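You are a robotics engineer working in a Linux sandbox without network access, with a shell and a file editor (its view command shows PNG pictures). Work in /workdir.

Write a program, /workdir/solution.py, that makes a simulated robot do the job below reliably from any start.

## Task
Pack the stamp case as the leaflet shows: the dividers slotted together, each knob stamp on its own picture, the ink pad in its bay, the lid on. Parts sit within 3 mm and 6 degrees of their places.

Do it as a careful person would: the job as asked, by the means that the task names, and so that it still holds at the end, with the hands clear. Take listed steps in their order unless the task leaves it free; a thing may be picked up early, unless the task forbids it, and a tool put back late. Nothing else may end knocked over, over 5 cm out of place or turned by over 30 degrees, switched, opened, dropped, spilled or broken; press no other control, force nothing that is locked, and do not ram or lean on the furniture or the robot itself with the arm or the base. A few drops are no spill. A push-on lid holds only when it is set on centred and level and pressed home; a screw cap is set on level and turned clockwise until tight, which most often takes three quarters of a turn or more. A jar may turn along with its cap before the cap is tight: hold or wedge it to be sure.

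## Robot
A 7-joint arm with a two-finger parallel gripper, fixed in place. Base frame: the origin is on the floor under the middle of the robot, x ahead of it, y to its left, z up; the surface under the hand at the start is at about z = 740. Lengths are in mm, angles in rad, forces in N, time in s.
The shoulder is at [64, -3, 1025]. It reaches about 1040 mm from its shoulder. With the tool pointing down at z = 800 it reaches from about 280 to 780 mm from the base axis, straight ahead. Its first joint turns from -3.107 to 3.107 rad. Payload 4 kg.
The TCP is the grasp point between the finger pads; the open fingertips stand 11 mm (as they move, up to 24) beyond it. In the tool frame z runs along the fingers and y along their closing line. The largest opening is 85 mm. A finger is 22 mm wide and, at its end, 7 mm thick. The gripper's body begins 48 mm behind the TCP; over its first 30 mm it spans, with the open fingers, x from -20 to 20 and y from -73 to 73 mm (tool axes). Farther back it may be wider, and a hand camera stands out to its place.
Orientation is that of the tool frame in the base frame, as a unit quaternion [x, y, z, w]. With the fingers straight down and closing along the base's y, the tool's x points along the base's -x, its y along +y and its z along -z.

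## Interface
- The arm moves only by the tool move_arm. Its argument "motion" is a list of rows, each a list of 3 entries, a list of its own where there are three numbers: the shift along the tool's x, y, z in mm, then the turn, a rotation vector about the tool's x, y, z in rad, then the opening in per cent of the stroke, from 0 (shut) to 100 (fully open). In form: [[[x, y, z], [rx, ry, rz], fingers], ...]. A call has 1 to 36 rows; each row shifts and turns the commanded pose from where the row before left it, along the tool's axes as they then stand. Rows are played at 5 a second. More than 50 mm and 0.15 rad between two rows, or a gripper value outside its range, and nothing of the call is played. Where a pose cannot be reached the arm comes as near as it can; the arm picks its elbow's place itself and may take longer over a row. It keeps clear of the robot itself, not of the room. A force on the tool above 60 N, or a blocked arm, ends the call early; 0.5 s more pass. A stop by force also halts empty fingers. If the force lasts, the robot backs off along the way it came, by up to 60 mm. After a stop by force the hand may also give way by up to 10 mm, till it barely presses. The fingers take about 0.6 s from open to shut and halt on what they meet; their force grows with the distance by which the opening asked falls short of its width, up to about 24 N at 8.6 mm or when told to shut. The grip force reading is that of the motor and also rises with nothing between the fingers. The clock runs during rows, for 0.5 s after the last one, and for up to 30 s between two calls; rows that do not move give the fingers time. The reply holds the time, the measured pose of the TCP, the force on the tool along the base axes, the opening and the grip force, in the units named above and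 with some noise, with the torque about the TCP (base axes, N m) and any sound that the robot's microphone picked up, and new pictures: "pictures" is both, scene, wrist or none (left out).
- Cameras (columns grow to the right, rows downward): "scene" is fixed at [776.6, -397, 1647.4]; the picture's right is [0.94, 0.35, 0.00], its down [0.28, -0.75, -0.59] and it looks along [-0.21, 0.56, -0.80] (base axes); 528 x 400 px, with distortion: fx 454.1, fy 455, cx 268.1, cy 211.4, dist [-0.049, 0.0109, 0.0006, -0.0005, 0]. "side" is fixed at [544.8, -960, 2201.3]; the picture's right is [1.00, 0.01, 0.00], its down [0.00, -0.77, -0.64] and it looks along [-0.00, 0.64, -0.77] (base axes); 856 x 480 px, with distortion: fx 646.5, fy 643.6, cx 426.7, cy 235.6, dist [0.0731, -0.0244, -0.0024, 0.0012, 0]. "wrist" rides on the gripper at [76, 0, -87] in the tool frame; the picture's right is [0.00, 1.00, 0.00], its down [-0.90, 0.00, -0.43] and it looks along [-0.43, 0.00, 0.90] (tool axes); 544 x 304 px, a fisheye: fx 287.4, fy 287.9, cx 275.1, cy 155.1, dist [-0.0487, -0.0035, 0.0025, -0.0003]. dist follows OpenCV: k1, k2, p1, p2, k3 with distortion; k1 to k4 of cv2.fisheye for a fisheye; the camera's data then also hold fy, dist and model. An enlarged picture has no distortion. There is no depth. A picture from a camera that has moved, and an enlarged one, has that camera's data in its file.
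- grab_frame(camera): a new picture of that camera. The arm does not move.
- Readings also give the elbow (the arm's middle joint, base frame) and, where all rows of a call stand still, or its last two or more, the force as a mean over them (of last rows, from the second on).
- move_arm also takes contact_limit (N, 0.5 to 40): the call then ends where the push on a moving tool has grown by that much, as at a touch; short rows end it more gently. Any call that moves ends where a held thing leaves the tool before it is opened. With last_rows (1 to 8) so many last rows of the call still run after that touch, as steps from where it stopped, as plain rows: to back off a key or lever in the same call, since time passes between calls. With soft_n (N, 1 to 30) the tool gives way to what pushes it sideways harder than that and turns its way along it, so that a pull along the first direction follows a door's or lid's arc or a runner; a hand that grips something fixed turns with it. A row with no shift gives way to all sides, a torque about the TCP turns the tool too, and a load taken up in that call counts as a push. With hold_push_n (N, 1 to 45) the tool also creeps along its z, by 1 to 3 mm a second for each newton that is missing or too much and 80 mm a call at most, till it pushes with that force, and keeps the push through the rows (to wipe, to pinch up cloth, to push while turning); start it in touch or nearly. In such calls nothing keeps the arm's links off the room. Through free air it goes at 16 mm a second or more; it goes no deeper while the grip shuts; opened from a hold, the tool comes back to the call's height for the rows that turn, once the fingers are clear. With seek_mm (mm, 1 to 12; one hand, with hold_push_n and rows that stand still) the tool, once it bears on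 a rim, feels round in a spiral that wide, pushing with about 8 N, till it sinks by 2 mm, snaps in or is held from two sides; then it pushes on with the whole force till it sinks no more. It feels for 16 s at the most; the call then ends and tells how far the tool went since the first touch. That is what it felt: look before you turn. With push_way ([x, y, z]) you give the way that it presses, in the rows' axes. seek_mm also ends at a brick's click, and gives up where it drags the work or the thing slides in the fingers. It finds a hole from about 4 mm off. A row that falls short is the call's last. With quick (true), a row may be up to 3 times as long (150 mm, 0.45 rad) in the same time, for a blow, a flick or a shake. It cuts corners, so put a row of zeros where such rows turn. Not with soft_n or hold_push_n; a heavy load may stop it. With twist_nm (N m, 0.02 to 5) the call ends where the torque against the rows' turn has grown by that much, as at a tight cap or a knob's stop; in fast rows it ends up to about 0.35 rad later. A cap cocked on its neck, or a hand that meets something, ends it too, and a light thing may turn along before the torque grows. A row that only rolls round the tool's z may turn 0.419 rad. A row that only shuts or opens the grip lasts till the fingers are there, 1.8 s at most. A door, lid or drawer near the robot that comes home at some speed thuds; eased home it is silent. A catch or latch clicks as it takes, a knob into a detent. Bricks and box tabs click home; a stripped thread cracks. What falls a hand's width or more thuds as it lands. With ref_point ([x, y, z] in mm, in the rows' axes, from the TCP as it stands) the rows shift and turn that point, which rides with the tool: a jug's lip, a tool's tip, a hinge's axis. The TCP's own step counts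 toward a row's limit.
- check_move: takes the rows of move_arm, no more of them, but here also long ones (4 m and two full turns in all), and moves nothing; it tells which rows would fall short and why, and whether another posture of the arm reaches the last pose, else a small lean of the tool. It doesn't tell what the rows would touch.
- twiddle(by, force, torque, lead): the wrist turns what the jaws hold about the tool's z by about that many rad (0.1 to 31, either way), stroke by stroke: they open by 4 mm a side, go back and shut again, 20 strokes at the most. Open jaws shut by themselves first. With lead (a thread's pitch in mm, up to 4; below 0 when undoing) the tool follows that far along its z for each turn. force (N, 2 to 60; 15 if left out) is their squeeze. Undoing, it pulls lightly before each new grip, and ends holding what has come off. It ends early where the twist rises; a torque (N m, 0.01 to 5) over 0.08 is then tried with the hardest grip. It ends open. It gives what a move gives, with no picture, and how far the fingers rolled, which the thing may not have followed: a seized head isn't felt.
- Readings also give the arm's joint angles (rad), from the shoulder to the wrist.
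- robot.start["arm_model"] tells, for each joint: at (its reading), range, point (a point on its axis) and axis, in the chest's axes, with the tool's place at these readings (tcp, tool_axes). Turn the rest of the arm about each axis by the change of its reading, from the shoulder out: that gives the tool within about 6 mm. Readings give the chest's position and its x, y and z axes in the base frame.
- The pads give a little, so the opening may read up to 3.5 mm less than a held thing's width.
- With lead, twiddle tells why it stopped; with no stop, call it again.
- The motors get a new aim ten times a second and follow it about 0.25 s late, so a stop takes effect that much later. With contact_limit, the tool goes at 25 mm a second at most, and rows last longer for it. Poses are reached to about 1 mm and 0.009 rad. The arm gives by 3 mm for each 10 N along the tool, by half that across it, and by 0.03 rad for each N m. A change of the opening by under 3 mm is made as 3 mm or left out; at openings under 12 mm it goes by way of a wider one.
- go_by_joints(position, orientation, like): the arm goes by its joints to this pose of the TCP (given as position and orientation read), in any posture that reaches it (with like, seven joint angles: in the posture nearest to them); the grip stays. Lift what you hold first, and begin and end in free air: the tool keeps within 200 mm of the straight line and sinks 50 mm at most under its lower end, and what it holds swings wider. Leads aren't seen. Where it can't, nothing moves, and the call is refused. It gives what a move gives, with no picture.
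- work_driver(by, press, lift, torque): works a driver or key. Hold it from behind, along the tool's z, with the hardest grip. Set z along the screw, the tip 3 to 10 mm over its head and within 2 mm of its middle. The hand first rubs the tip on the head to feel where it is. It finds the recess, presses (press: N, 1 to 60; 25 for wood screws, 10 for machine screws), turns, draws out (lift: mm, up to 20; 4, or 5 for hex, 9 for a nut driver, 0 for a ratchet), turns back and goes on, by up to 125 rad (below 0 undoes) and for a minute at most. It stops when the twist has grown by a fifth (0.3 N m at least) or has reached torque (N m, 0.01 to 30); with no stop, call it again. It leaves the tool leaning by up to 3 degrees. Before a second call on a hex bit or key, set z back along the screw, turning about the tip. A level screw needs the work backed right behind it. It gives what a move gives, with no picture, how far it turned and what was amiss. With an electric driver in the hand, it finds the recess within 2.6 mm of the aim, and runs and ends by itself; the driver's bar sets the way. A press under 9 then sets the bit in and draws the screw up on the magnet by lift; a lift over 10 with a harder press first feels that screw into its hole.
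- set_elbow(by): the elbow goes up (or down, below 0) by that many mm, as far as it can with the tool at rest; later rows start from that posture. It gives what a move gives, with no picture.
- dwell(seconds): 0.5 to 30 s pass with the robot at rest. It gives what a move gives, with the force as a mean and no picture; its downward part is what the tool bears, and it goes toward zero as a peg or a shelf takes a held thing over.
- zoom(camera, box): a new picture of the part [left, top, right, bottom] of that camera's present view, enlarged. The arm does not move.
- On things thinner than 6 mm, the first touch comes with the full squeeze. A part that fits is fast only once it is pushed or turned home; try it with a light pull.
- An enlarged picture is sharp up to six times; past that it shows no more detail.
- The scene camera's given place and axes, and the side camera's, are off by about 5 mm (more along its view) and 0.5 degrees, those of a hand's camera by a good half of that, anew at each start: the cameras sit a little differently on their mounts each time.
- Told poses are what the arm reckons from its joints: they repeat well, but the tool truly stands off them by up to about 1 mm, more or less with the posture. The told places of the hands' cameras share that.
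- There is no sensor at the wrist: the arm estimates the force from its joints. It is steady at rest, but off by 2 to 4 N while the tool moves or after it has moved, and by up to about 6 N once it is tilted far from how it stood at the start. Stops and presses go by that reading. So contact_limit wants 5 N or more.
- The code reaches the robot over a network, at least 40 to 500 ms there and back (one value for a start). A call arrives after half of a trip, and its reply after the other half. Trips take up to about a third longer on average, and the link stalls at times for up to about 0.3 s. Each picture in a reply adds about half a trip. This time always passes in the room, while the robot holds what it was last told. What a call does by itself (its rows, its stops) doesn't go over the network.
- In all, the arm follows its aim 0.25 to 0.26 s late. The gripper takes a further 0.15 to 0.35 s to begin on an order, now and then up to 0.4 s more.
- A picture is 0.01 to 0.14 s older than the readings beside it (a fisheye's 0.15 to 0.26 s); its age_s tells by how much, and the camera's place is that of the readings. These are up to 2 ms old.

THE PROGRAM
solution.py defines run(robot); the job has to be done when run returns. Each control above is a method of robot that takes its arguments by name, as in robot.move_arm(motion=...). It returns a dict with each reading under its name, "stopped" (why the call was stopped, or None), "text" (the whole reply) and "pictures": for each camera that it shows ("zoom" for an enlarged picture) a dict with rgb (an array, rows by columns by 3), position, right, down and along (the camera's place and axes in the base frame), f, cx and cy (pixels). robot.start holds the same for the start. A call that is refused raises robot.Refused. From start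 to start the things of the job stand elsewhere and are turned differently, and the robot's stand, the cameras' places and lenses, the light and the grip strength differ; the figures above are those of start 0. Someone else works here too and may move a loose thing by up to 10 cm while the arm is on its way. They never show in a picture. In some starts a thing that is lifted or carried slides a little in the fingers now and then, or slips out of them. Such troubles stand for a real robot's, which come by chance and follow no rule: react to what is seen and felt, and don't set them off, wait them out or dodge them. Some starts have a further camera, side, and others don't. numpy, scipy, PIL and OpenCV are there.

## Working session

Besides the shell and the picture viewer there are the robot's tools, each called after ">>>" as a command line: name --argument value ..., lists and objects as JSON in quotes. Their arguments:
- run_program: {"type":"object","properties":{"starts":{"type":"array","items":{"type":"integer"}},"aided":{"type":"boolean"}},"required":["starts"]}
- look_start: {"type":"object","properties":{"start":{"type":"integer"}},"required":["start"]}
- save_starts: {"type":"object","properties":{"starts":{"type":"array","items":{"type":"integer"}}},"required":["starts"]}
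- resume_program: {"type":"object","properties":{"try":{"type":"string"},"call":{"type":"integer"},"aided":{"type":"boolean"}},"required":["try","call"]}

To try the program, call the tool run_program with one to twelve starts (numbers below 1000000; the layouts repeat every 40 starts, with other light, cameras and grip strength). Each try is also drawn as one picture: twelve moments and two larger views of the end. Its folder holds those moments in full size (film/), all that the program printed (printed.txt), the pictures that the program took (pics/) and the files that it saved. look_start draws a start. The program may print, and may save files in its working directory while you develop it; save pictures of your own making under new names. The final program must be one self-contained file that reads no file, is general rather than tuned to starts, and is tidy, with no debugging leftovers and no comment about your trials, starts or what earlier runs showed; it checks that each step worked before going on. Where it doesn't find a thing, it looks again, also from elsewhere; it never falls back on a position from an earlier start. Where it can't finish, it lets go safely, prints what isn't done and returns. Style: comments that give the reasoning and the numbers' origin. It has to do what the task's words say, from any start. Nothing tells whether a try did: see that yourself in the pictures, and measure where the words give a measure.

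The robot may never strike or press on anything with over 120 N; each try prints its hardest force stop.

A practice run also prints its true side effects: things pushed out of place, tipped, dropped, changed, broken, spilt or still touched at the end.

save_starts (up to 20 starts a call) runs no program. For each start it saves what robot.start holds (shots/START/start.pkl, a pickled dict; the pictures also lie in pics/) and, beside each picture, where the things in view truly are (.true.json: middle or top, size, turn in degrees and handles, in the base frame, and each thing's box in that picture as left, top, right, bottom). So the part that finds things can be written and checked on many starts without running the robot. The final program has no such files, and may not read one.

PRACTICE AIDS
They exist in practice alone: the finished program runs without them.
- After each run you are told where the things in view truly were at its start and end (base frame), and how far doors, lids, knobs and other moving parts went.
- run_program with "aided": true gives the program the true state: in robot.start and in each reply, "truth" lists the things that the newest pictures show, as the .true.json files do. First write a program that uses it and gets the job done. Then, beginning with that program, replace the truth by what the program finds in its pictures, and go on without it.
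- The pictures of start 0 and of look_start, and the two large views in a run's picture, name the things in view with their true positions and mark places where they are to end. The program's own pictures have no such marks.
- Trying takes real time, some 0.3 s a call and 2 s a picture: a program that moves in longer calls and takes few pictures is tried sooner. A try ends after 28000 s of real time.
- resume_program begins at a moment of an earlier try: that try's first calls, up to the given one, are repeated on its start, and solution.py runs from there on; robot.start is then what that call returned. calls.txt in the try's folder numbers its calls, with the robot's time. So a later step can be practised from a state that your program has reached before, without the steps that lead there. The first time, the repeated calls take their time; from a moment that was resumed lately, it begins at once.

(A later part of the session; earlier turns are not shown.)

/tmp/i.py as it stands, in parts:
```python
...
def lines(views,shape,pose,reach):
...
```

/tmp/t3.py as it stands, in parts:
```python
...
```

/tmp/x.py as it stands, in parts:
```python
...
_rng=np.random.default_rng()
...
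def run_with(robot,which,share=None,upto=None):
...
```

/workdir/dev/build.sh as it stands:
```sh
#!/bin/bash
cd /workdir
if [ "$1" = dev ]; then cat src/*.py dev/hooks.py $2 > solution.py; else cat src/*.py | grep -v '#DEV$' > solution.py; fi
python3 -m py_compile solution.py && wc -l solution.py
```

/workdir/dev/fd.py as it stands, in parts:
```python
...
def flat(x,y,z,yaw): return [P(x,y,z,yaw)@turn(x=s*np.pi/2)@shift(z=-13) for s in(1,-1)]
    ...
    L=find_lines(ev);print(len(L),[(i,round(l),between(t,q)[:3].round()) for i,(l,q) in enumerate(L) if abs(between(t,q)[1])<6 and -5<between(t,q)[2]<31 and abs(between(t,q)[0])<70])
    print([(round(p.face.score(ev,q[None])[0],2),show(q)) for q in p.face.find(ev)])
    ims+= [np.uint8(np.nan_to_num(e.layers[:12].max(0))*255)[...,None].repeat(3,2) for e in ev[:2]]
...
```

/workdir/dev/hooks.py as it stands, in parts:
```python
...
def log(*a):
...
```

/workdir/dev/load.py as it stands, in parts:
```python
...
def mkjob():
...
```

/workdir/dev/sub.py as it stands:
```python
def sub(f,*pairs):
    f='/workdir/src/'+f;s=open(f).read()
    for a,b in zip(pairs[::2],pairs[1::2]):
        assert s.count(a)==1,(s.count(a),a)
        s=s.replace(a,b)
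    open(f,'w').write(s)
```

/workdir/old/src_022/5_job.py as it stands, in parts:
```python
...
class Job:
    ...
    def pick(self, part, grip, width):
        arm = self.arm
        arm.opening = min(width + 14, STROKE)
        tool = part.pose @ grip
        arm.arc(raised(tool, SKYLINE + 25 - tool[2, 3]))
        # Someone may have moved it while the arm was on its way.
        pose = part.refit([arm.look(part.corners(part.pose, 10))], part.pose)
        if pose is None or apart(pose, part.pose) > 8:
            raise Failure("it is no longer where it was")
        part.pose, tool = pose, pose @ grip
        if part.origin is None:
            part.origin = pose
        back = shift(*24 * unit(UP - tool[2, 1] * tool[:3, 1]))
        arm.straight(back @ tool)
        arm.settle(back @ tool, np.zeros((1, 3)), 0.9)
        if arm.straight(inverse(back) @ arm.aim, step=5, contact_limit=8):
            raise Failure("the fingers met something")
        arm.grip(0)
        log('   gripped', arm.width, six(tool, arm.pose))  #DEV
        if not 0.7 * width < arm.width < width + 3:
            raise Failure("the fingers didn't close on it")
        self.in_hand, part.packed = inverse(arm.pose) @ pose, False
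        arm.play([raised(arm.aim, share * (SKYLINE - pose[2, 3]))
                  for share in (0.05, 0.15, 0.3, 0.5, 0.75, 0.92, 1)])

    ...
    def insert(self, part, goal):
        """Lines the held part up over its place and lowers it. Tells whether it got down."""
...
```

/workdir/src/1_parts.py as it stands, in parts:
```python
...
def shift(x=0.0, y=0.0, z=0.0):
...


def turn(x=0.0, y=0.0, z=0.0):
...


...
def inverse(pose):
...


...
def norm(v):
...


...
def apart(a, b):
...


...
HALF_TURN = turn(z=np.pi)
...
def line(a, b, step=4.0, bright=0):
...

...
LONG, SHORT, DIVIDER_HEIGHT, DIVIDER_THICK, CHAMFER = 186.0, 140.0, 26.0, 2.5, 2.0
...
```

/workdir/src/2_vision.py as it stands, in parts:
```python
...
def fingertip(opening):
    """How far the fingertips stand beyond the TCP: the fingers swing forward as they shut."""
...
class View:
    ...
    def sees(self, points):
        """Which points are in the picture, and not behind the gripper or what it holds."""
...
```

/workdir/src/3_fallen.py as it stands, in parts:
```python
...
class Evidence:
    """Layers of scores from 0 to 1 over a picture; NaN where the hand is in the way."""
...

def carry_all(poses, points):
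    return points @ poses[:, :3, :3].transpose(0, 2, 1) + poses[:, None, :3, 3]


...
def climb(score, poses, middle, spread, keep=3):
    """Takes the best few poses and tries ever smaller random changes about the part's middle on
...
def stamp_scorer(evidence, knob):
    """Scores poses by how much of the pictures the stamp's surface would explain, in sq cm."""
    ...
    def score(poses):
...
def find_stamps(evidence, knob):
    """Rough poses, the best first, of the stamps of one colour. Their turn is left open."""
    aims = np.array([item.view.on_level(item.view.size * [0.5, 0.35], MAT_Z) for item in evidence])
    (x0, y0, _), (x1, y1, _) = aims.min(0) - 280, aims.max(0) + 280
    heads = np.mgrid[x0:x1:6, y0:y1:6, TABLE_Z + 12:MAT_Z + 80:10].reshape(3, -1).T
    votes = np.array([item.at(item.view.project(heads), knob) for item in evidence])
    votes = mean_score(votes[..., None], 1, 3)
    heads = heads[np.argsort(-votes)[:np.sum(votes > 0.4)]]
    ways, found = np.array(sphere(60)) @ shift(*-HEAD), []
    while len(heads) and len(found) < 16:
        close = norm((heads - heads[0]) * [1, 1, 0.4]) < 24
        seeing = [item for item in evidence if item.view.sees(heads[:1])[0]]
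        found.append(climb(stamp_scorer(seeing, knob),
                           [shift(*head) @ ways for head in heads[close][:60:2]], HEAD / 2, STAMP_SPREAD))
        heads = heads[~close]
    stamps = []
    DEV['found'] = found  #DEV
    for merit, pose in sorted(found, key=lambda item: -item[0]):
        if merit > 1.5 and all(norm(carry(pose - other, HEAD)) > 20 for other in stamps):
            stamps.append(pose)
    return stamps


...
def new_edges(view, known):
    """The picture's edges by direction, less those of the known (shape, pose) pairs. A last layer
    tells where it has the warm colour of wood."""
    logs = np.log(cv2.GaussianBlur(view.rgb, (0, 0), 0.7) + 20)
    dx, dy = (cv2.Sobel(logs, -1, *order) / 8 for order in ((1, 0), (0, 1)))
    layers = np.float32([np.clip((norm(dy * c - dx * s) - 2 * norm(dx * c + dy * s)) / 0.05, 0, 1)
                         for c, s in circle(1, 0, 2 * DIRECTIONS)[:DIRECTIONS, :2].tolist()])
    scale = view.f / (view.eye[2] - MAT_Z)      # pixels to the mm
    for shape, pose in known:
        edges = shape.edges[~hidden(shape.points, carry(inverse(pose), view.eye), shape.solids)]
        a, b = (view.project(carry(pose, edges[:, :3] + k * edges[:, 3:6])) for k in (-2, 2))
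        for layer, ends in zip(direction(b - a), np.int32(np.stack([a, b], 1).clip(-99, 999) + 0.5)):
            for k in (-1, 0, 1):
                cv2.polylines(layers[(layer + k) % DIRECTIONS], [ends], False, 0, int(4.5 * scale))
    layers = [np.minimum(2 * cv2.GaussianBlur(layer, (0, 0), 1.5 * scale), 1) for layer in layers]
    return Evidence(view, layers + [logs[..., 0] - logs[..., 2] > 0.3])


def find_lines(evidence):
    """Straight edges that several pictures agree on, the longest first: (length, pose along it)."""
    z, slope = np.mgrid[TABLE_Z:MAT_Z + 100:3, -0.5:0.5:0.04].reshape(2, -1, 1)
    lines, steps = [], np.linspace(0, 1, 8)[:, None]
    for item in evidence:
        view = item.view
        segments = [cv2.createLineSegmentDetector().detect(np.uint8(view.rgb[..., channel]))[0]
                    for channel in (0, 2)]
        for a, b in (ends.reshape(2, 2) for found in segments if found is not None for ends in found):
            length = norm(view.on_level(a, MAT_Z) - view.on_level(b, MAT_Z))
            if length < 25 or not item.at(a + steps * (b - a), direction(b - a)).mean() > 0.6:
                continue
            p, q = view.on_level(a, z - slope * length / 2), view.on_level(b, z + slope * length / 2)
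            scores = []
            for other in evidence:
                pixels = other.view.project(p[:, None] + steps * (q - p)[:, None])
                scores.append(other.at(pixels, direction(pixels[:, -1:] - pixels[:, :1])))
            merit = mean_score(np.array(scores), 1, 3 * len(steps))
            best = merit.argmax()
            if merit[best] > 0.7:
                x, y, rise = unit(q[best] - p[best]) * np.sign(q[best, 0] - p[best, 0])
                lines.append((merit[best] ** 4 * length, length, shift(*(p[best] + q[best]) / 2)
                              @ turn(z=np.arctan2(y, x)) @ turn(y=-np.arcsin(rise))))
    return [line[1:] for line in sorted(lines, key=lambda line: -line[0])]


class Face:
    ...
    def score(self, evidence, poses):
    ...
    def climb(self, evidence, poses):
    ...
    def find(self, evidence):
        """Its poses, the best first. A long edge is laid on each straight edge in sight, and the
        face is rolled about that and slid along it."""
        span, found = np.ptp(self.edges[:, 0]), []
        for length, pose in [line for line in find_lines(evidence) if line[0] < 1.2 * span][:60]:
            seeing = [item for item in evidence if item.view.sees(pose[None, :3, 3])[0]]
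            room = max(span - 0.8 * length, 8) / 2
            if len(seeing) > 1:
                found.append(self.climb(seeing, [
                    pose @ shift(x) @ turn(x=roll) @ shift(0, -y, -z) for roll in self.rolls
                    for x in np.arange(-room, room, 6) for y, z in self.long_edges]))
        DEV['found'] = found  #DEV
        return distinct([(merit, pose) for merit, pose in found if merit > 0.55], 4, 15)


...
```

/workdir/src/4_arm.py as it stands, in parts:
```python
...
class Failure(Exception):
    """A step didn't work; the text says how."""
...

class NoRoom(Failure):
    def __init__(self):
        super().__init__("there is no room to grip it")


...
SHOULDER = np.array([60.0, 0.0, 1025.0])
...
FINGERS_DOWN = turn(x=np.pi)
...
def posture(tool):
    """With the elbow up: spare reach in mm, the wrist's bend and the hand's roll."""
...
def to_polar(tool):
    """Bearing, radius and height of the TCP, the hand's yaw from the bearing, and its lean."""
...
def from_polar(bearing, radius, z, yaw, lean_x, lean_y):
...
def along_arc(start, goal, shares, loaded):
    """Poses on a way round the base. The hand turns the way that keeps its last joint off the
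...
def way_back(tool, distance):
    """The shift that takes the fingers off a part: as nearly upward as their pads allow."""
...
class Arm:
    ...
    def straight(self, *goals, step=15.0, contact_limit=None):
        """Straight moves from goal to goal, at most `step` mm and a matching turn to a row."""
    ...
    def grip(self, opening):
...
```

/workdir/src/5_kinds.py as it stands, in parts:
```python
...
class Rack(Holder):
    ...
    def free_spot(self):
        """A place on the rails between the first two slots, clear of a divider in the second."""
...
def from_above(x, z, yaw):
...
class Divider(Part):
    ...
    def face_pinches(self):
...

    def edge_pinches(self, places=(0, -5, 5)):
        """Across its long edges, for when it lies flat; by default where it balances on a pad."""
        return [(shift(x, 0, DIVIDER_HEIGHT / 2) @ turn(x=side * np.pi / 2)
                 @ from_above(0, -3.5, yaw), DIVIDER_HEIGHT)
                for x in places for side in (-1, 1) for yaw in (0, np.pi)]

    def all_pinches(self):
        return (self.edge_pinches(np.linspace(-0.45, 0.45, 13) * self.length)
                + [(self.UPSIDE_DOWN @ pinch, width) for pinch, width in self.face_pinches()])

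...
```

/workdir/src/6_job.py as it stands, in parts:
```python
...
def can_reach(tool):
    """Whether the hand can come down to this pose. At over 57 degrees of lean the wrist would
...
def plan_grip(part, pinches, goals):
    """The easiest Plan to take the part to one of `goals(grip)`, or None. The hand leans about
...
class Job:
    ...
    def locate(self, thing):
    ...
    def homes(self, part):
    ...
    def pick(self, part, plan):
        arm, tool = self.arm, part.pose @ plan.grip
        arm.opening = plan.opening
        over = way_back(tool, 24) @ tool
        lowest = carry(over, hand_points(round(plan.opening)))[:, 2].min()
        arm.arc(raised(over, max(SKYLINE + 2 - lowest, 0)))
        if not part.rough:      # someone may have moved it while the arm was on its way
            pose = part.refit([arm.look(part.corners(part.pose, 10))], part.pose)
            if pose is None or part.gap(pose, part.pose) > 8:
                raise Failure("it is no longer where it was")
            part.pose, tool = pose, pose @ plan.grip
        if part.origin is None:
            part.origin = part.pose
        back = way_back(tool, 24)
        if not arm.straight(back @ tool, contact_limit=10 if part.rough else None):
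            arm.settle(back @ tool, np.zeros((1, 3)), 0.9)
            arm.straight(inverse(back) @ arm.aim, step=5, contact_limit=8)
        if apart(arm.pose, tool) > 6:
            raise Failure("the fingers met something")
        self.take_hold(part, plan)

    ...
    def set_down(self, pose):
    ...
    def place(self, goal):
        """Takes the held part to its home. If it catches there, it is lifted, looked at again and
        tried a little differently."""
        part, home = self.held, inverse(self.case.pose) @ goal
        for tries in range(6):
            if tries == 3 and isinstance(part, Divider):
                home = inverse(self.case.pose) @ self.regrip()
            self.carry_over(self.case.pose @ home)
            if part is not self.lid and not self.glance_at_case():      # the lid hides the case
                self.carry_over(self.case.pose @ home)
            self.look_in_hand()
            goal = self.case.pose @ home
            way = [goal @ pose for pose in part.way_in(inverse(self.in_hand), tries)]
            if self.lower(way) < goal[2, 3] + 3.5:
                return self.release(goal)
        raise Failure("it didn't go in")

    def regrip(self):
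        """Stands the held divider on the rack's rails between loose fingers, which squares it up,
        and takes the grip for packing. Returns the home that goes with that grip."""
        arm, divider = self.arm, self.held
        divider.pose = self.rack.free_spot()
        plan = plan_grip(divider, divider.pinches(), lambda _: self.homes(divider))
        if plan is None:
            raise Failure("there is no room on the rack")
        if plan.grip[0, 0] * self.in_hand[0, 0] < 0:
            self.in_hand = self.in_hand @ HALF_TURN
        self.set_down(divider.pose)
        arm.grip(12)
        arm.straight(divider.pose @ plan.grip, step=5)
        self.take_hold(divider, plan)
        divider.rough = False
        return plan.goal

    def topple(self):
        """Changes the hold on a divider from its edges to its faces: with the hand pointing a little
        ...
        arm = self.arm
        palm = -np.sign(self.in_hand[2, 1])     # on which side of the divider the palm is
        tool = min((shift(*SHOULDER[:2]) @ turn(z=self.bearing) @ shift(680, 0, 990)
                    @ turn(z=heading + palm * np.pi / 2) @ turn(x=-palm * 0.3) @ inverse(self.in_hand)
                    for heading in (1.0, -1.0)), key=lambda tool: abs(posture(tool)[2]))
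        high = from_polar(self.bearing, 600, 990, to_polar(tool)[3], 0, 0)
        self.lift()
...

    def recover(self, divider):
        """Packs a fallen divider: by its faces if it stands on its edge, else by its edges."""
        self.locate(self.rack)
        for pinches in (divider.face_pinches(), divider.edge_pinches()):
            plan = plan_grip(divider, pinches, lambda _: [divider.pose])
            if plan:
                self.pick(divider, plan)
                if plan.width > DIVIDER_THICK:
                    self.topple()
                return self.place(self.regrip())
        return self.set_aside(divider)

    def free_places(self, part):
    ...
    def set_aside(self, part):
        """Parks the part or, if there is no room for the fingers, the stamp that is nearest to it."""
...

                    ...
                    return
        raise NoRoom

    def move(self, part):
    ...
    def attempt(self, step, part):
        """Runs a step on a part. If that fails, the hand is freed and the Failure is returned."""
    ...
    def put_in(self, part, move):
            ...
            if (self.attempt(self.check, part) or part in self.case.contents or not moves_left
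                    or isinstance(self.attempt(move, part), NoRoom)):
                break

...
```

View /workdir/v/a.jpg

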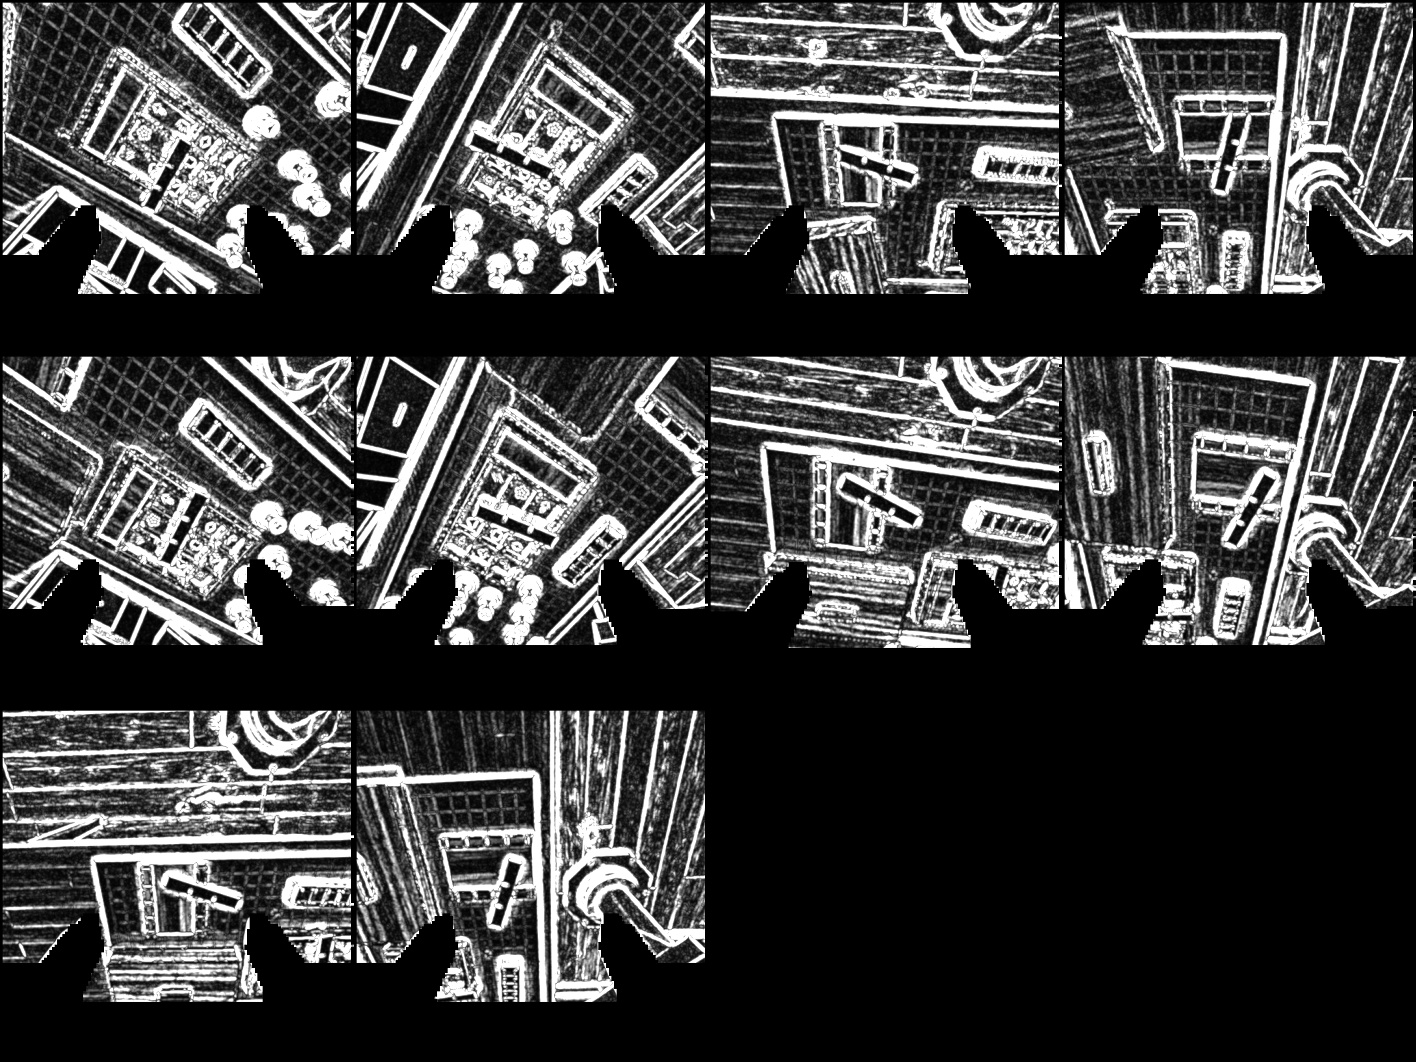

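```bash
cd /workdir && python3 - <<'E'
import sys;sys.path.insert(0,'dev')
from sub import sub
sub('3_fallen.py','''        span, found = np.ptp(self.edges[:, 0]), []
        for length, pose in [line for line in find_lines(evidence) if line[0] < 1.2 * span][:60]:
            seeing = [item for item in evidence if item.view.sees(pose[None, :3, 3])[0]]
            room = max(span - 0.8 * length, 8) / 2
            if len(seeing) > 1:
                found.append(self.climb(seeing, [
                    pose @ shift(x) @ turn(x=roll) @ shift(0, -y, -z) for roll in self.rolls
                    for x in np.arange(-room, room, 6) for y, z in self.long_edges]))
''','''        span, rough = np.ptp(self.edges[:, 0]), []
        ways = [turn(x=roll) @ shift(0, -y, -z) for roll in self.rolls for y, z in self.long_edges]
        for length, pose in find_lines(evidence):
            room = max(span - 0.8 * length, 8) / 2
            if length < 1.2 * span and len(showing(evidence, pose[:3, 3])) > 1:
                poses = np.vstack([pose @ shift(x) @ ways for x in np.arange(-room, room, 6)])
                merit = self.score(showing(evidence, pose[:3, 3]), poses)
                rough.append((merit.max(), pose[:3, 3], poses[np.argsort(-merit)[:100]]))
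        found = [self.climb(showing(evidence, point), poses)
                 for _, point, poses in sorted(rough, key=lambda item: -item[0])[:50]]
''','''    """Straight edges that several pictures agree on, the longest first: (length, pose along it)."""''',
'''    """Straight edges that several pictures agree on: (length, pose along it)."""''',
'''                lines.append((merit[best] ** 4 * length, length, shift(*(p[best] + q[best]) / 2)
                              @ turn(z=np.arctan2(y, x)) @ turn(y=-np.arcsin(rise))))
    return [line[1:] for line in sorted(lines, key=lambda line: -line[0])]
''','''                lines.append((length, shift(*(p[best] + q[best]) / 2)
                              @ turn(z=np.arctan2(y, x)) @ turn(y=-np.arcsin(rise))))
    return lines
''','''def carry_all(poses, points):''','''def showing(evidence, point):
    return [item for item in evidence if item.view.sees(point[None])[0]]


def carry_all(poses, points):''','''        seeing = [item for item in evidence if item.view.sees(heads[:1])[0]]
        found.append(climb(stamp_scorer(seeing, knob),''','''        found.append(climb(stamp_scorer(showing(evidence, heads[0]), knob),''',
'''tells where it has the warm colour of wood."""''','''tells where it looks like a divider: of a warm colour, and without grain."""''',
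'''    return Evidence(view, layers + [logs[..., 0] - logs[..., 2] > 0.3])''',
'''    plain = np.clip(1.3 - np.hypot(norm(dx), norm(dy)) / 0.05, 0.4, 1)
    return Evidence(view, layers + [plain * (logs[..., 0] - logs[..., 2] > 0.3)])''')
E
sed -i 's/;print(len(L),.*$/;t0=time.time()/; s/for q in p.face.find(ev)\])/for q in p.face.find(ev)],time.time()-t0)/' dev/fd.py; cat /tmp/r3.sh; (python3 dev/fd.py | sed 's/np.float64//g' > /tmp/fd.out &) ; python3 - <<'E'
exec(open('/workdir/dev/load.py').read())
D=pickle.load(open('/workdir/dev/D24.pkl','rb'));print([(i,d['k']) for i,d in enumerate(D) if d['k']<5 or d['k']>16])
E
```

```text
export OMP_NUM_THREADS=1 OPENBLAS_NUM_THREADS=1
python3 /tmp/t3.py a 0 1 2 14 15 16 17 18 > /tmp/a.txt 2>&1 & python3 /tmp/t3.py b 29 30 31 32 33 45 46 >/tmp/b.txt 2>&1; wait; cat /tmp/a.txt /tmp/b.txt
cd /workdir; python3 -c "
import pickle,sys;sys.path.insert(0,'dev');from mont import mont
a,b=[pickle.load(open('/tmp/o%s.pkl'%k,'rb')) for k in 'ab'];mont(a[0]+b[0],'v/a.jpg',5,.9,a[1]+b[1])"
[(0, 1), (1, 2), (2, 3), (14, 17), (15, 18), (16, 1), (17, 3), (18, 4), (29, 17), (30, 18), (31, 1), (32, 2), (33, 4), (45, 17), (46, 18)]
```

```bash
cd /workdir && cat /tmp/a.txt /tmp/b.txt | cut -c1-150; echo; timeout 570 bash /tmp/r3.sh | cut -c1-150; cat /tmp/fd.out
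```

```text
0 1 1+9s 60 0.88(655 163 777 y80 t12) 0.72(497 125 770 y137 t14) 0.69(646 120 781 y79 t9) 0.69(650 135 787 y79 t18)
1 2 1+7s 60 0.97(541 384 787 y53 t3) 0.77(658 190 773 y88 t18) 0.70(662 285 765 y43 t28) 0.68(663 278 760 y47 t56)
2 3 1+7s 60 0.96(541 384 789 y54 t6) 0.89(645 216 770 y85 t100) 0.89(645 216 770 y85 t104) 0.79(627 318 766 y45 t24)
14 17 1+5s 60 1.02(546 270 785 y2 t21) 0.83(542 266 774 y176 t15) 0.83(652 153 763 y89 t72) 0.81(653 179 758 y89 t70)
15 18 1+8s 60 0.91(644 330 796 y133 t18) 0.69(757 547 728 y128 t5) 0.67(774 534 730 y129 t12) 0.66(751 545 778 y133 t22)
16 1 1+9s 60 0.84(549 232 776 y133 t13) 0.77(549 232 776 y133 t168) 0.72(556 233 792 y130 t22) 0.71(398 386 775 y135 t5)
17 3 1+7s 60 0.92(532 132 767 y117 t9) 0.76(566 214 775 y134 t15) 0.74(516 361 782 y44 t18) 0.72(549 331 762 y44 t43)
18 4 1+7s 60 0.92(511 269 779 y73 t95) 0.79(508 364 767 y43 t24) 0.76(383 501 768 y39 t7) 0.70(410 373 761 y136 t9)
29 17 1+4s 60 1.02(352 303 758 y94 t0) 0.75(362 209 788 y124 t65) 0.70(349 211 777 y124 t53) 0.69(202 336 738 y134 t28)
30 18 1+8s 60 0.98(595 334 783 y132 t9) 0.72(714 547 794 y148 t30) 0.70(754 528 783 y141 t33) 0.65(761 517 784 y137 t31)
31 1 1+10s 60 0.88(718 -0 769 y125 t1) 0.82(718 0 772 y125 t178) 0.73(525 -9 761 y136 t2) 0.72(809 -134 751 y45 t20)
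32 2 1+7s 60 0.92(548 312 779 y44 t84) 0.73(652 223 769 y45 t29) 0.71(741 326 771 y132 t6) 0.67(574 215 788 y130 t13)
33 4 1+7s 60 0.92(549 314 782 y44 t92) 0.80(707 22 786 y125 t159) 0.79(629 204 791 y57 t3) 0.74(520 357 759 y45 t176)
45 17 1+4s 60 1.02(518 152 760 y119 t0) 0.91(516 146 752 y124 t19) 0.75(396 158 748 y136 t58) 0.73(544 332 772 y11 t44)
46 18 1+7s 60 0.89(675 239 791 y134 t11) 0.68(588 139 819 y136 t24) 0.67(729 453 768 y137 t22) 0.67(717 434 803 y136 t19)

0 1 1+25s 50 0.76(655 162 778 y80 t13) 0.69(655 164 783 y79 t172) 0.68(609 434 765 y136 t3) 0.66(498 124 768 y138 t15)
1 2 2+19s 50 0.87(541 384 787 y53 t2) 0.72(660 141 771 y89 t24) 0.71(662 141 766 y89 t160) 0.67(472 264 757 y139 t9)
2 3 1+23s 50 0.91(540 383 788 y54 t6) 0.86(644 216 769 y84 t115) 0.77(645 218 775 y85 t80) 0.76(645 218 776 y86 t84)
14 17 1+12s 50 1.02(546 270 785 y2 t21) 0.83(542 266 774 y176 t15) 0.72(640 207 755 y84 t30) 0.72(642 229 760 y85 t33)
15 18 1+17s 50 0.93(644 330 795 y133 t17) 0.69(757 547 728 y128 t5) 0.67(774 534 730 y129 t12) 0.66(751 545 778 y133 t22)
16 1 1+20s 50 0.73(549 233 776 y134 t12) 0.66(551 237 789 y132 t18) 0.61(373 330 757 y94 t12) 0.60(387 325 775 y89 t16)
17 3 1+12s 50 0.83(532 133 766 y119 t8) 0.73(537 133 780 y119 t6) 0.66(566 216 774 y134 t15) 0.64(549 333 763 y44 t43)
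18 4 1+10s 50 0.91(510 269 779 y73 t93) 0.83(546 140 761 y116 t102) 0.69(371 308 755 y96 t9) 0.68(508 364 768 y44 t23)
29 17 1+10s 50 1.02(352 303 758 y94 t0) 0.91(351 305 751 y93 t13) 0.75(362 209 788 y124 t65) 0.74(216 346 784 y136 t40)
30 18 2+20s 50 0.98(595 334 783 y132 t9) 0.74(715 550 791 y149 t33) 0.70(754 528 783 y141 t33) 0.68(748 518 807 y136 t38)
31 1 1+22s 50 0.77(718 -0 771 y125 t3) 0.66(621 -80 797 y138 t36) 0.66(525 -10 759 y134 t4) 0.62(808 -134 751 y45 t19)
32 2 1+14s 50 0.91(548 312 779 y43 t84) 0.74(547 313 775 y44 t58) 0.65(509 160 756 y131 t5) 0.64(674 202 768 y45 t83)
33 4 1+16s 50 0.91(548 313 781 y44 t85) 0.74(713 3 762 y128 t3) 0.71(708 22 785 y127 t9) 0.69(707 22 790 y124 t159)
45 17 1+8s 50 1.02(518 152 760 y119 t0) 0.91(516 146 752 y124 t19) 0.88(521 157 776 y126 t24) 0.79(562 336 779 y11 t43)
46 18 1+16s 50 0.91(675 239 791 y133 t11) 0.68(588 139 819 y136 t24) 0.67(728 453 768 y137 t21) 0.67(717 433 803 y135 t18)
true 0.8398832712189285 [573.9 354.8 778.7 | yaw -126.4 tilt 92.2]
[((0.85), '[573.9 354.9 777.7 | yaw 53.6 tilt 86.5]'), ((-0.02), '[620.9 40.8 744.7 | yaw 41.6 tilt 12.9]'), ((0.68), '[553.6 372.1 771.7 | yaw 53.3 tilt 82.0]'), ((0.68), '[464.2 205.5 744.5 | yaw -48.2 tilt 8.3]')] 19.99077868461609
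true 0.8398094874235371 [624.8 15.8 759.1 | yaw -59.5 tilt 91.4]
[((0.84), '[623.8 16.7 762.3 | yaw -59.6 tilt 94.4]'), ((0.74), '[644.7 31.8 760.7 | yaw -60.1 tilt 90.8]'), ((0.49), '[736.7 -237.7 758.6 | yaw -46.3 tilt 37.2]'), ((0.6), '[384.7 153.3 757.2 | yaw -49.9 tilt 11.6]')] 24.76706099510193
true 0.8930092738266363 [534.0 323.7 778.8 | yaw -127.2 tilt 87.8]
[((0.91), '[533.6 323.9 777.0 | yaw 52.9 tilt 78.8]'), ((0.6), '[266.5 283.4 747.6 | yaw -47.3 tilt 12.0]'), ((-20602.01), '[831.6 363.0 767.9 | yaw 18.0 tilt 16.0]'), ((0.66), '[448.4 234.6 746.3 | yaw -51.6 tilt 4.1]')] 24.78485894203186
true 0.8984068764836179 [598.4 55.9 757.9 | yaw -66.0 tilt 80.0]
[((0.9), '[598.9 55.5 759.3 | yaw -65.5 tilt 82.7]'), ((0.78), '[575.1 44.5 763.9 | yaw -65.5 tilt 93.5]'), ((0.76), '[534.4 323.8 780.4 | yaw 54.6 tilt 96.2]'), ((0.42), '[672.9 313.6 830.1 | yaw -43.2 tilt 105.4]')] 23.527310848236084
true 0.8948486083587931 [598.3 56.5 760.4 | yaw -65.2 tilt 85.8]
[((0.9), '[599.5 55.1 757.8 | yaw -66.3 tilt 79.4]'), ((0.47), '[643.0 248.3 746.4 | yaw 43.0 tilt 4.1]'), ((0.61), '[656.9 -2.8 752.0 | yaw 45.6 tilt 68.3]'), ((0.42), '[422.8 196.7 751.7 | yaw -51.7 tilt 8.8]')] 14.205639362335205
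```

```bash
cd /workdir && python3 - <<'E'
import sys;sys.path.insert(0,'dev')
from sub import sub
sub('3_fallen.py','''tells where it looks like a divider: of a warm colour, and without grain."""''','''tells where it has the warm colour of wood."""''',
'''    plain = np.clip(1.3 - np.hypot(norm(dx), norm(dy)) / 0.05, 0.4, 1)
    return Evidence(view, layers + [plain * (logs[..., 0] - logs[..., 2] > 0.3)])''','''    return Evidence(view, layers + [logs[..., 0] - logs[..., 2] > 0.3])''')
sub('4_arm.py','''class NoRoom(Failure):
    def __init__(self):
        super().__init__("there is no room to grip it")
''','''class Blocked(Failure):
    """Something is in the way, so there is no use in trying again at once."""
''')
sub('5_kinds.py','''    def edge_pinches(self, places=(0, -5, 5)):
        """Across its long edges, for when it lies flat; by default where it balances on a pad."""
        return [(shift(x, 0, DIVIDER_HEIGHT / 2) @ turn(x=side * np.pi / 2)
                 @ from_above(0, -3.5, yaw), DIVIDER_HEIGHT)
                for x in places for side in (-1, 1) for yaw in (0, np.pi)]

    def all_pinches(self):
        return (self.edge_pinches(np.linspace(-0.45, 0.45, 13) * self.length)
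''','''    def edge_pinches(self, places=(0, -5, 5), depths=(8,)):
        """Across its long edges, for when it lies flat. By default that is where it balances on a
        pad, with the fingertips well past it."""
        return [(shift(x, 0, DIVIDER_HEIGHT / 2) @ turn(x=side * np.pi / 2)
                 @ from_above(0, -depth, yaw), DIVIDER_HEIGHT)
                for x in places for depth in depths for side in (-1, 1) for yaw in (0, np.pi)]

    def all_pinches(self):
        return (self.edge_pinches(np.linspace(-0.45, 0.45, 13) * self.length, (8, 3.5))
''')
sub('6_job.py','''        raise NoRoom
''','''        raise Blocked("there is no room to grip it")
''','''isinstance(self.attempt(move, part), NoRoom)''','''isinstance(self.attempt(move, part), Blocked)''',
'''raise Failure("it didn't go in")''','''raise Blocked("it didn't go in")''',
'''            arm.straight(inverse(back) @ arm.aim, step=5, contact_limit=8)
        if apart(arm.pose, tool) > 6:
''','''            if arm.straight(inverse(back) @ arm.aim, step=5, contact_limit=8):
                arm.straight(way_back(tool, -2.5) @ arm.aim)    # at a stop the hand gives way
        if apart(arm.pose, tool) > 5:
''','''        divider.pose = self.rack.free_spot()
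        plan = plan_grip(divider, divider.pinches(), lambda _: self.homes(divider))
        if plan is None:
            raise Failure("there is no room on the rack")
        if plan.grip[0, 0] * self.in_hand[0, 0] < 0:
            self.in_hand = self.in_hand @ HALF_TURN
        self.set_down(divider.pose)
''','''        divider.pose = self.rack.free_spot()

        def way_round(grip):    # so that the hand needn't turn between the old grip and the new
            return divider.pose if grip[0, 0] * self.in_hand[0, 0] > 0 else divider.pose @ HALF_TURN

        pinches = [(pinch, width) for pinch, width in divider.pinches()
                   if can_reach(way_round(pinch) @ inverse(self.in_hand))]
        plan = plan_grip(divider, pinches, lambda _: self.homes(divider))
        if plan is None:
            raise Failure("there is no room on the rack")
        self.set_down(way_round(plan.grip))
''','''        tool = min((shift(*SHOULDER[:2]) @ turn(z=self.bearing) @ shift(680, 0, 990)
''','''        bearing, radius, *_ = to_polar(self.rack.pose @ FINGERS_DOWN)   # a fall does no harm there
        tool = min((shift(*SHOULDER[:2]) @ turn(z=bearing) @ shift(np.clip(radius, 630, 720), 0, 990)
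''','''from_polar(self.bearing, 600, 990, to_polar(tool)[3], 0, 0)''','''from_polar(bearing, 600, 950, to_polar(tool)[3], 0, 0)''',
'''        """Packs a fallen divider: by its faces if it stands on its edge, else by its edges."""
        self.locate(self.rack)
        for pinches in (divider.face_pinches(), divider.edge_pinches()):
            plan = plan_grip(divider, pinches, lambda _: [divider.pose])
            if plan:
                self.pick(divider, plan)
                if plan.width > DIVIDER_THICK:
                    self.topple()
                return self.place(self.regrip())
        return self.set_aside(divider)
''','''        """Packs a fallen divider: by its faces if it stands on its edge, else by its edges. Where
        the fingers can't get a deep and square hold on these, it is laid on the rack first."""
        self.locate(self.rack)
        spot = self.rack.free_spot()
        plan = plan_grip(divider, divider.face_pinches(), lambda _: [spot, spot @ HALF_TURN])
        plan = plan or plan_grip(divider, divider.edge_pinches(),
                                 lambda grip: [divider.pose] if abs(grip[0, 2]) < 0.2 else [])
        if plan is None:
            return self.set_aside(divider)
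        self.pick(divider, plan)
        if plan.width > DIVIDER_THICK:
            self.topple()
        return self.place(self.regrip())
''')
E
cat > /tmp/a.py <<'E'
exec(open('/workdir/dev/load.py').read())
j=mkjob();d=j.dividers[2]
for r in (630,720):
 for lean in (-.2,0,.2):
  for pinch,w in d.edge_pinches((0,))[:1]:
    ih=inverse(pinch@turn(y=lean)@shift(z=-fingertip(w)));palm=-np.sign(ih[2,1])
    tool = min((shift(*SHOULDER[:2]) @ turn(z=j.bearing) @ shift(r, 0, 990)
                    @ turn(z=heading + palm * np.pi / 2) @ turn(x=-palm * 0.3) @ inverse(ih)
                    for heading in (1.0, -1.0)), key=lambda tool: abs(posture(tool)[2]))
    high = from_polar(j.bearing, 600, 950, to_polar(tool)[3], 0, 0)
    print(r,lean,np.array([posture(p) for p in along_arc(high,tool,np.linspace(0,1,3),True)]).T.ravel())
E
python3 /tmp/a.py; sed -n '/^def plan_grip/,/^# ----/p' src/6_job.py
```

```text
630 -0.2 [ 91.   139.89 127.16   1.35   1.33   1.89   0.27  -0.53  -0.92]
630 0 [ 91.   192.99 191.37   1.35   1.12   1.81   0.55  -0.48  -1.09]
630 0.2 [ 91.   243.71 255.3    1.35   0.91   1.78   0.82  -0.44  -1.23]
720 -0.2 [ 91.   100.25  48.61   1.35   1.37   1.8    0.28  -0.42  -0.62]
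720 0 [ 91.   153.41 113.21   1.35   1.13   1.71   0.55  -0.38  -0.85]
720 0.2 [ 91.   203.8  176.56   1.35   0.91   1.65   0.83  -0.34  -1.02]
def plan_grip(part, pinches, goals):
    """The easiest Plan to take the part to one of `goals(grip)`, or None. The hand leans about
    its closing line, or comes in narrow, only if it has to."""
    options = []
    for (pinch, width), lean in itertools.product(pinches, np.arange(-25, 26) * 0.07):
        # Leaning lowers a corner of the 22 mm wide fingertips, and turns the pads off the spot.
        grip = (pinch @ shift(5 * np.sin(lean), 0, -9 * abs(np.sin(lean))) @ turn(y=lean)
                @ shift(z=-fingertip(width)))
        if (part.pose @ grip)[2, 2] > -0.55:
            continue
        first = posture(part.pose @ grip)[2]
        for goal in goals(grip):
            tools = part.pose @ grip, goal @ grip
            last = posture(tools[1])[2]
            # A lean that brings the camera low hides the part. At roll 0 the camera juts outward,
            # toward the leaflet behind the work.
            leans = np.array([np.pi - tilt_of(tool) + 0.4 * max(0, -tool[2, 0]) for tool in tools])
            cost = (np.sum(leans + 0.5 * leans ** 2)
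                    + 0.02 * (first ** 2 + last ** 2 + (first - last) ** 2)
                    + 0.3 * max(0, np.cos(first)) + width / 100 + abs(pinch[0, 3]) / 100)
            options += [(cost + extra, Plan(grip, width, min(width + gap, STROKE), goal))
                        for gap, extra in ((14, 0), (7, 0.15))]
    usable = {}
    for _, plan in sorted(options, key=lambda option: option[0]):
        start = plan.grip.tobytes(), plan.opening
        if start not in usable:
            usable[start] = (can_reach(part.pose @ plan.grip)
                             and has_room(part, part.pose, plan.grip, plan.opening))
        tools = [raised(pose @ plan.grip, 70) for pose in (part.pose, plan.goal)]
        if (usable[start] and can_reach(plan.goal @ plan.grip)
                and all(map(in_reach, along_arc(*tools, (0.25, 0.5, 0.75), loaded=True)))
                and has_room(part, plan.goal, plan.grip, plan.width + 5)):
            log('   grip', show(plan.grip), plan.width, plan.opening, [(round(180 - np.degrees(tilt_of(end @ plan.grip))), round(posture(end @ plan.grip)[2], 1).item()) for end in (part.pose, plan.goal)], len(options))  #DEV
            return plan
    return None


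# ---------------------------------------------------------------------------- the job
```

```bash
cd /workdir && python3 - <<'E'
import sys;sys.path.insert(0,'dev')
from sub import sub
sub('6_job.py','''            cost = (np.sum(leans + 0.5 * leans ** 2)
                    + 0.02 * (first ** 2 + last ** 2 + (first - last) ** 2)
                    + 0.3 * max(0, np.cos(first)) + width / 100 + abs(pinch[0, 3]) / 100)
''','''            cost = (np.sum(leans + 0.5 * leans ** 2) + 0.3 * max(0, np.cos(first))
                    + 0.02 * (first ** 2 + last ** 2 + (first - last) ** 2))
            # A narrow hold is best, near the part's middle, with the fingertips well past it.
            cost += (width + abs(pinch[0, 3]) - 7 * abs(pinch[1, 3])) / 100
''')
E
cat dev/inject.py > /tmp/x.py; cat >> /tmp/x.py <<'E'
def _run(robot): run_with(robot,set(_rng.choice(5,3,replace=False).tolist()+(5+_rng.choice(12,6,replace=False)).tolist()+[17,18]))
_print=print
def print(*a):
    if not str(a[0]).startswith('Trouble with'): _print(*a)
E
dev/build.sh dev /tmp/x.py; cat > dev/ev.sh <<'E'
#!/bin/bash
# events of a run: ev.sh 029_start26
grep 'INJECT\|FAIL\|rough\|PARK\|topp\|STOP\|MISS\|SOUND\|SEARCH\|Error\|UNSEEN' /workdir/runs/$1/log.txt | sed 's/stopped in row/r/; s/the force on the tool changed by as much as was as[ke]*/touch/; s/the held thing left the tool; the commanded pose is/LEFT/; s/  */ /g' | grep -v 'FAIL.*slipped' | sed '/rough/s/\] \[.*/]/' | cut -c1-110
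E
chmod +x dev/ev.sh
```

```text
2193 solution.py
```

>>> run_program --starts '[26,27]'

```text
start 26: the program crashed; ended at 4 s after 2 calls; force stops 0; side effects: none; picture: runs/029_start26/film.png
truly, at the start (base frame, mm): stamp case middle [558.0, 330.0, 762.0], turned -45.0 degrees; long divider middle [679.0, 42.0, 764.0], turned -45.0 degrees; long divider middle [702.0, 65.0, 764.0], turned -45.0 degrees; short divider middle [609.0, -28.0, 764.0], turned -45.0 degrees; short divider middle [632.0, -5.0, 764.0], turned -45.0 degrees; short divider middle [656.0, 19.0, 764.0], turned -45.0 degrees; sun knob stamp middle [174.0, 571.0, 770.0], turned 139.0 degrees; cloud knob stamp middle [307.0, 362.0, 772.0], turned -46.0 degrees; raindrop knob stamp middle [223.0, 478.0, 772.0], turned -31.0 degrees; lightning knob stamp middle [331.0, 466.0, 772.0], turned -62.0 degrees; clover knob stamp middle [418.0, 554.0, 772.0], turned -25.0 degrees; apple knob stamp middle [382.0, 415.0, 772.0], turned -35.0 degrees; spruce knob stamp middle [265.0, 414.0, 772.0], turned -38.0 degrees; blossom knob stamp middle [352.0, 599.0, 772.0], turned 14.0 degrees; note knob stamp middle [285.0, 646.0, 772.0], turned -90.0 degrees; diamond knob stamp middle [292.0, 540.0, 772.0], turned -24.0 degrees
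truly, at the end (base frame, mm): stamp case middle [558.0, 330.0, 762.0], turned -45.0 degrees; long divider middle [679.0, 42.0, 764.0], turned -45.0 degrees; long divider middle [702.0, 65.0, 764.0], turned -45.0 degrees; short divider middle [609.0, -28.0, 764.0], turned -45.0 degrees; short divider middle [632.0, -5.0, 764.0], turned -45.0 degrees; short divider middle [656.0, 19.0, 764.0], turned -45.0 degrees; sun knob stamp middle [174.0, 571.0, 770.0], turned 139.0 degrees; cloud knob stamp middle [307.0, 362.0, 772.0], turned -46.0 degrees; raindrop knob stamp middle [223.0, 478.0, 772.0], turned -31.0 degrees; lightning knob stamp middle [331.0, 466.0, 772.0], turned -62.0 degrees; clover knob stamp middle [418.0, 554.0, 772.0], turned -25.0 degrees; apple knob stamp middle [382.0, 415.0, 772.0], turned -35.0 degrees; spruce knob stamp middle [265.0, 414.0, 772.0], turned -38.0 degrees; blossom knob stamp middle [352.0, 599.0, 772.0], turned 14.0 degrees; note knob stamp middle [285.0, 646.0, 772.0], turned -90.0 degrees; diamond knob stamp middle [292.0, 540.0, 772.0], turned -24.0 degrees
eback (most recent call last):
  File "solution.py", line 2157, in run
    try: _run(_Count(robot))
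         ~~~~^^^^^^^^^^^^^^^
  File "solution.py", line 2190, in _run
    def _run(robot): run_with(robot,set(_rng.choice(5,3,replace=False).tolist()+(5+_rng.choice(12,6,replace=False)).tolist()+[17,18]))
                     ~~~~~~~~^^^^^^^^^^^^^^^^^^^^^^^^^^^^^^^^^^^^^^^^^^^^^^^^^^^^^^^^^^^^^^^^^^^^^^^^^^^^^^^^^^^^^^^^^^^^^^^^^^^^^^^^^
  File "solution.py", line 2182, in run_with
    if upto is None: job.work()
                     ~~~~~~~~^^
  File "solution.py", line 2113, in work
    self.prepare()
    ~~~~~~~~~~~~^^
  File "solution.py", line 1703, in prepare
    survey = self.survey()
  File "solution.py", line 1680, in survey
    views.append(self.look_from(from_polar(bearing, radius, z, 0, 0, -lean)))
                 ~~~~~~~~~~~~~~^^^^^^^^^^^^^^^^^^^^^^^^^^^^^^^^^^^^^^^^^^^^^
  File "solution.py", line 1669, in look_from
    self.arm.arc(tool)
    ~~~~~~~~~~~~^^^^^^
  File "solution.py", line 1132, in arc
    log('   ARC MISS', six(goal, self.pose), self.reply['joint angles'], np.round(posture(goal), 2))  #DEV
    ~~~^^^^^^^^^^^^^^^^^^^^^^^^^^^^^^^^^^^^^^^^^^^^^^^^^^^^^^^^^^^^^^^^^^^^^^^^^^^^^^^^^^^^^^^^^^^^^
  File "solution.py", line 2138, in log
    with open('log.txt','a') as f: print('c%d v%d'%(DEV.get('n',0),len(_views)-1),*[round(x,2) if isinstance(x,float) else x for x in a],file=f)
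                                   ~~~~~^^^^^^^^^^^^^^^^^^^^^^^^^^^^^^^^^^^^^^^^^^^^^^^^^^^^^^^^^^^^^^^^^^^^^^^^^^^^^^^^^^^^^^^^^^^^^^^^^^^^^^^^
TypeError: print() got an unexpected keyword argument 'file'

During handling of the above exception, another exception occurred:

Traceback (most recent call last):
  File "solution.py", line 2158, in run
    except Exception: log(_tb.format_exc());print(_tb.format_exc()[-600:])
                      ~~~^^^^^^^^^^^^^^^^^^
  File "solution.py", line 2138, in log
    with open('log.txt','a') as f: print('c%d v%d'%(DEV.get('n',0),len(_views)-1),*[round(x,2) if isinstance(x,float) else x for x in a],file=f)
                                   ~~~~~^^^^^^^^^^^^^^^^^^^^^^^^^^^^^^^^^^^^^^^^^^^^^^^^^^^^^^^^^^^^^^^^^^^^^^^^^^^^^^^^^^^^^^^^^^^^^^^^^^^^^^^^
TypeError: print() got an unexpected keyword argument 'file'

start 27: the program crashed; ended at 102 s after 48 calls; force stops 0; side effects: none; picture: runs/029_start27/film.png
truly, at the start (base frame, mm): stamp case middle [499.0, 378.0, 762.0], turned -45.0 degrees; long divider middle [621.0, 91.0, 764.0], turned -45.0 degrees; long divider middle [644.0, 114.0, 764.0], turned -45.0 degrees; short divider middle [551.0, 21.0, 764.0], turned -45.0 degrees; short divider middle [574.0, 44.0, 764.0], turned -45.0 degrees; short divider middle [598.0, 67.0, 764.0], turned -45.0 degrees; sun knob stamp middle [265.0, 723.0, 772.0], turned -62.0 degrees; cloud knob stamp middle [298.0, 384.0, 772.0], turned -171.0 degrees; raindrop knob stamp middle [356.0, 513.0, 772.0], turned 132.0 degrees; lightning knob stamp middle [152.0, 504.0, 772.0], turned -80.0 degrees; clover knob stamp middle [366.0, 643.0, 772.0], turned -49.0 degrees; apple knob stamp middle [322.0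, 462.0, 772.0], turned -35.0 degrees; spruce knob stamp middle [238.0, 482.0, 772.0], turned 137.0 degrees; blossom knob stamp middle [274.0, 617.0, 772.0], turned -51.0 degrees; note knob stamp middle [163.0, 367.0, 770.0], turned 0.0 degrees; diamond knob stamp middle [189.0, 607.0, 772.0], turned 11.0 degrees
truly, at the end (base frame, mm): stamp case middle [499.0, 378.0, 762.0], turned -45.0 degrees; long divider middle [621.0, 91.0, 764.0], turned -45.0 degrees; long divider middle [644.0, 114.0, 764.0], turned -45.0 degrees; short divider middle [551.0, 21.0, 764.0], turned -45.0 degrees; short divider middle [574.0, 44.0, 764.0], turned -45.0 degrees; short divider middle [598.0, 67.0, 764.0], turned -45.0 degrees; sun knob stamp middle [265.0, 723.0, 772.0], turned -62.0 degrees; cloud knob stamp middle [298.0, 384.0, 772.0], turned -171.0 degrees; raindrop knob stamp middle [356.0, 513.0, 772.0], turned 132.0 degrees; lightning knob stamp middle [152.0, 504.0, 772.0], turned -80.0 degrees; clover knob stamp middle [366.0, 643.0, 772.0], turned -49.0 degrees; apple knob stamp middle [322.0, 462.0, 772.0], turned -35.0 degrees; spruce knob stamp middle [238.0, 482.0, 772.0], turned 137.0 degrees; blossom knob stamp middle [274.0, 617.0, 772.0], turned -51.0 degrees; note knob stamp middle [163.0, 367.0, 770.0], turned 0.0 degrees; diamond knob stamp middle [189.0, 607.0, 772.0], turned 11.0 degrees
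Traceback (most recent call last):
  File "solution.py", line 2157, in run
    try: _run(_Count(robot))
         ~~~~^^^^^^^^^^^^^^^
  File "solution.py", line 2190, in _run
    def _run(robot): run_with(robot,set(_rng.choice(5,3,replace=False).tolist()+(5+_rng.choice(12,6,replace=False)).tolist()+[17,18]))
                     ~~~~~~~~^^^^^^^^^^^^^^^^^^^^^^^^^^^^^^^^^^^^^^^^^^^^^^^^^^^^^^^^^^^^^^^^^^^^^^^^^^^^^^^^^^^^^^^^^^^^^^^^^^^^^^^^^
  File "solution.py", line 2182, in run_with
    if upto is None: job.work()
                     ~~~~~~~~^^
  File "solution.py", line 2113, in work
    self.prepare()
    ~~~~~~~~~~~~^^
  File "solution.py", line 1705, in prepare
    self.study_card(case)
    ~~~~~~~~~~~~~~~^^^^^^
  File "solution.py", line 1692, in study_card
    log('cal', six(np.eye(4), mount), show(case), misfit, len(DEV['cal'][0]))  #DEV
    ~~~^^^^^^^^^^^^^^^^^^^^^^^^^^^^^^^^^^^^^^^^^^^^^^^^^^^^^^^^^^^^^^^^^^^^^^
  File "solution.py", line 2138, in log
    with open('log.txt','a') as f: print('c%d v%d'%(DEV.get('n',0),len(_views)-1),*[round(x,2) if isinstance(x,float) else x for x in a],file=f)
                                   ~~~~~^^^^^^^^^^^^^^^^^^^^^^^^^^^^^^^^^^^^^^^^^^^^^^^^^^^^^^^^^^^^^^^^^^^^^^^^^^^^^^^^^^^^^^^^^^^^^^^^^^^^^^^^
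TypeError: print() got an unexpected keyword argument 'file'

During handling of the above exception, another exception occurred:

Traceback (most recent call last):
  File "solution.py", line 2158, in run
    except Exception: log(_tb.format_exc());print(_tb.format_exc()[-600:])
                      ~~~^^^^^^^^^^^^^^^^^^
  File "solution.py", line 2138, in log
    with open('log.txt','a') as f: print('c%d v%d'%(DEV.get('n',0),len(_views)-1),*[round(x,2) if isinstance(x,float) else x for x in a],file=f)
                                   ~~~~~^^^^^^^^^^^^^^^^^^^^^^^^^^^^^^^^^^^^^^^^^^^^^^^^^^^^^^^^^^^^^^^^^^^^^^^^^^^^^^^^^^^^^^^^^^^^^^^^^^^^^^^^
TypeError: print() got an unexpected keyword argument 'file'
```

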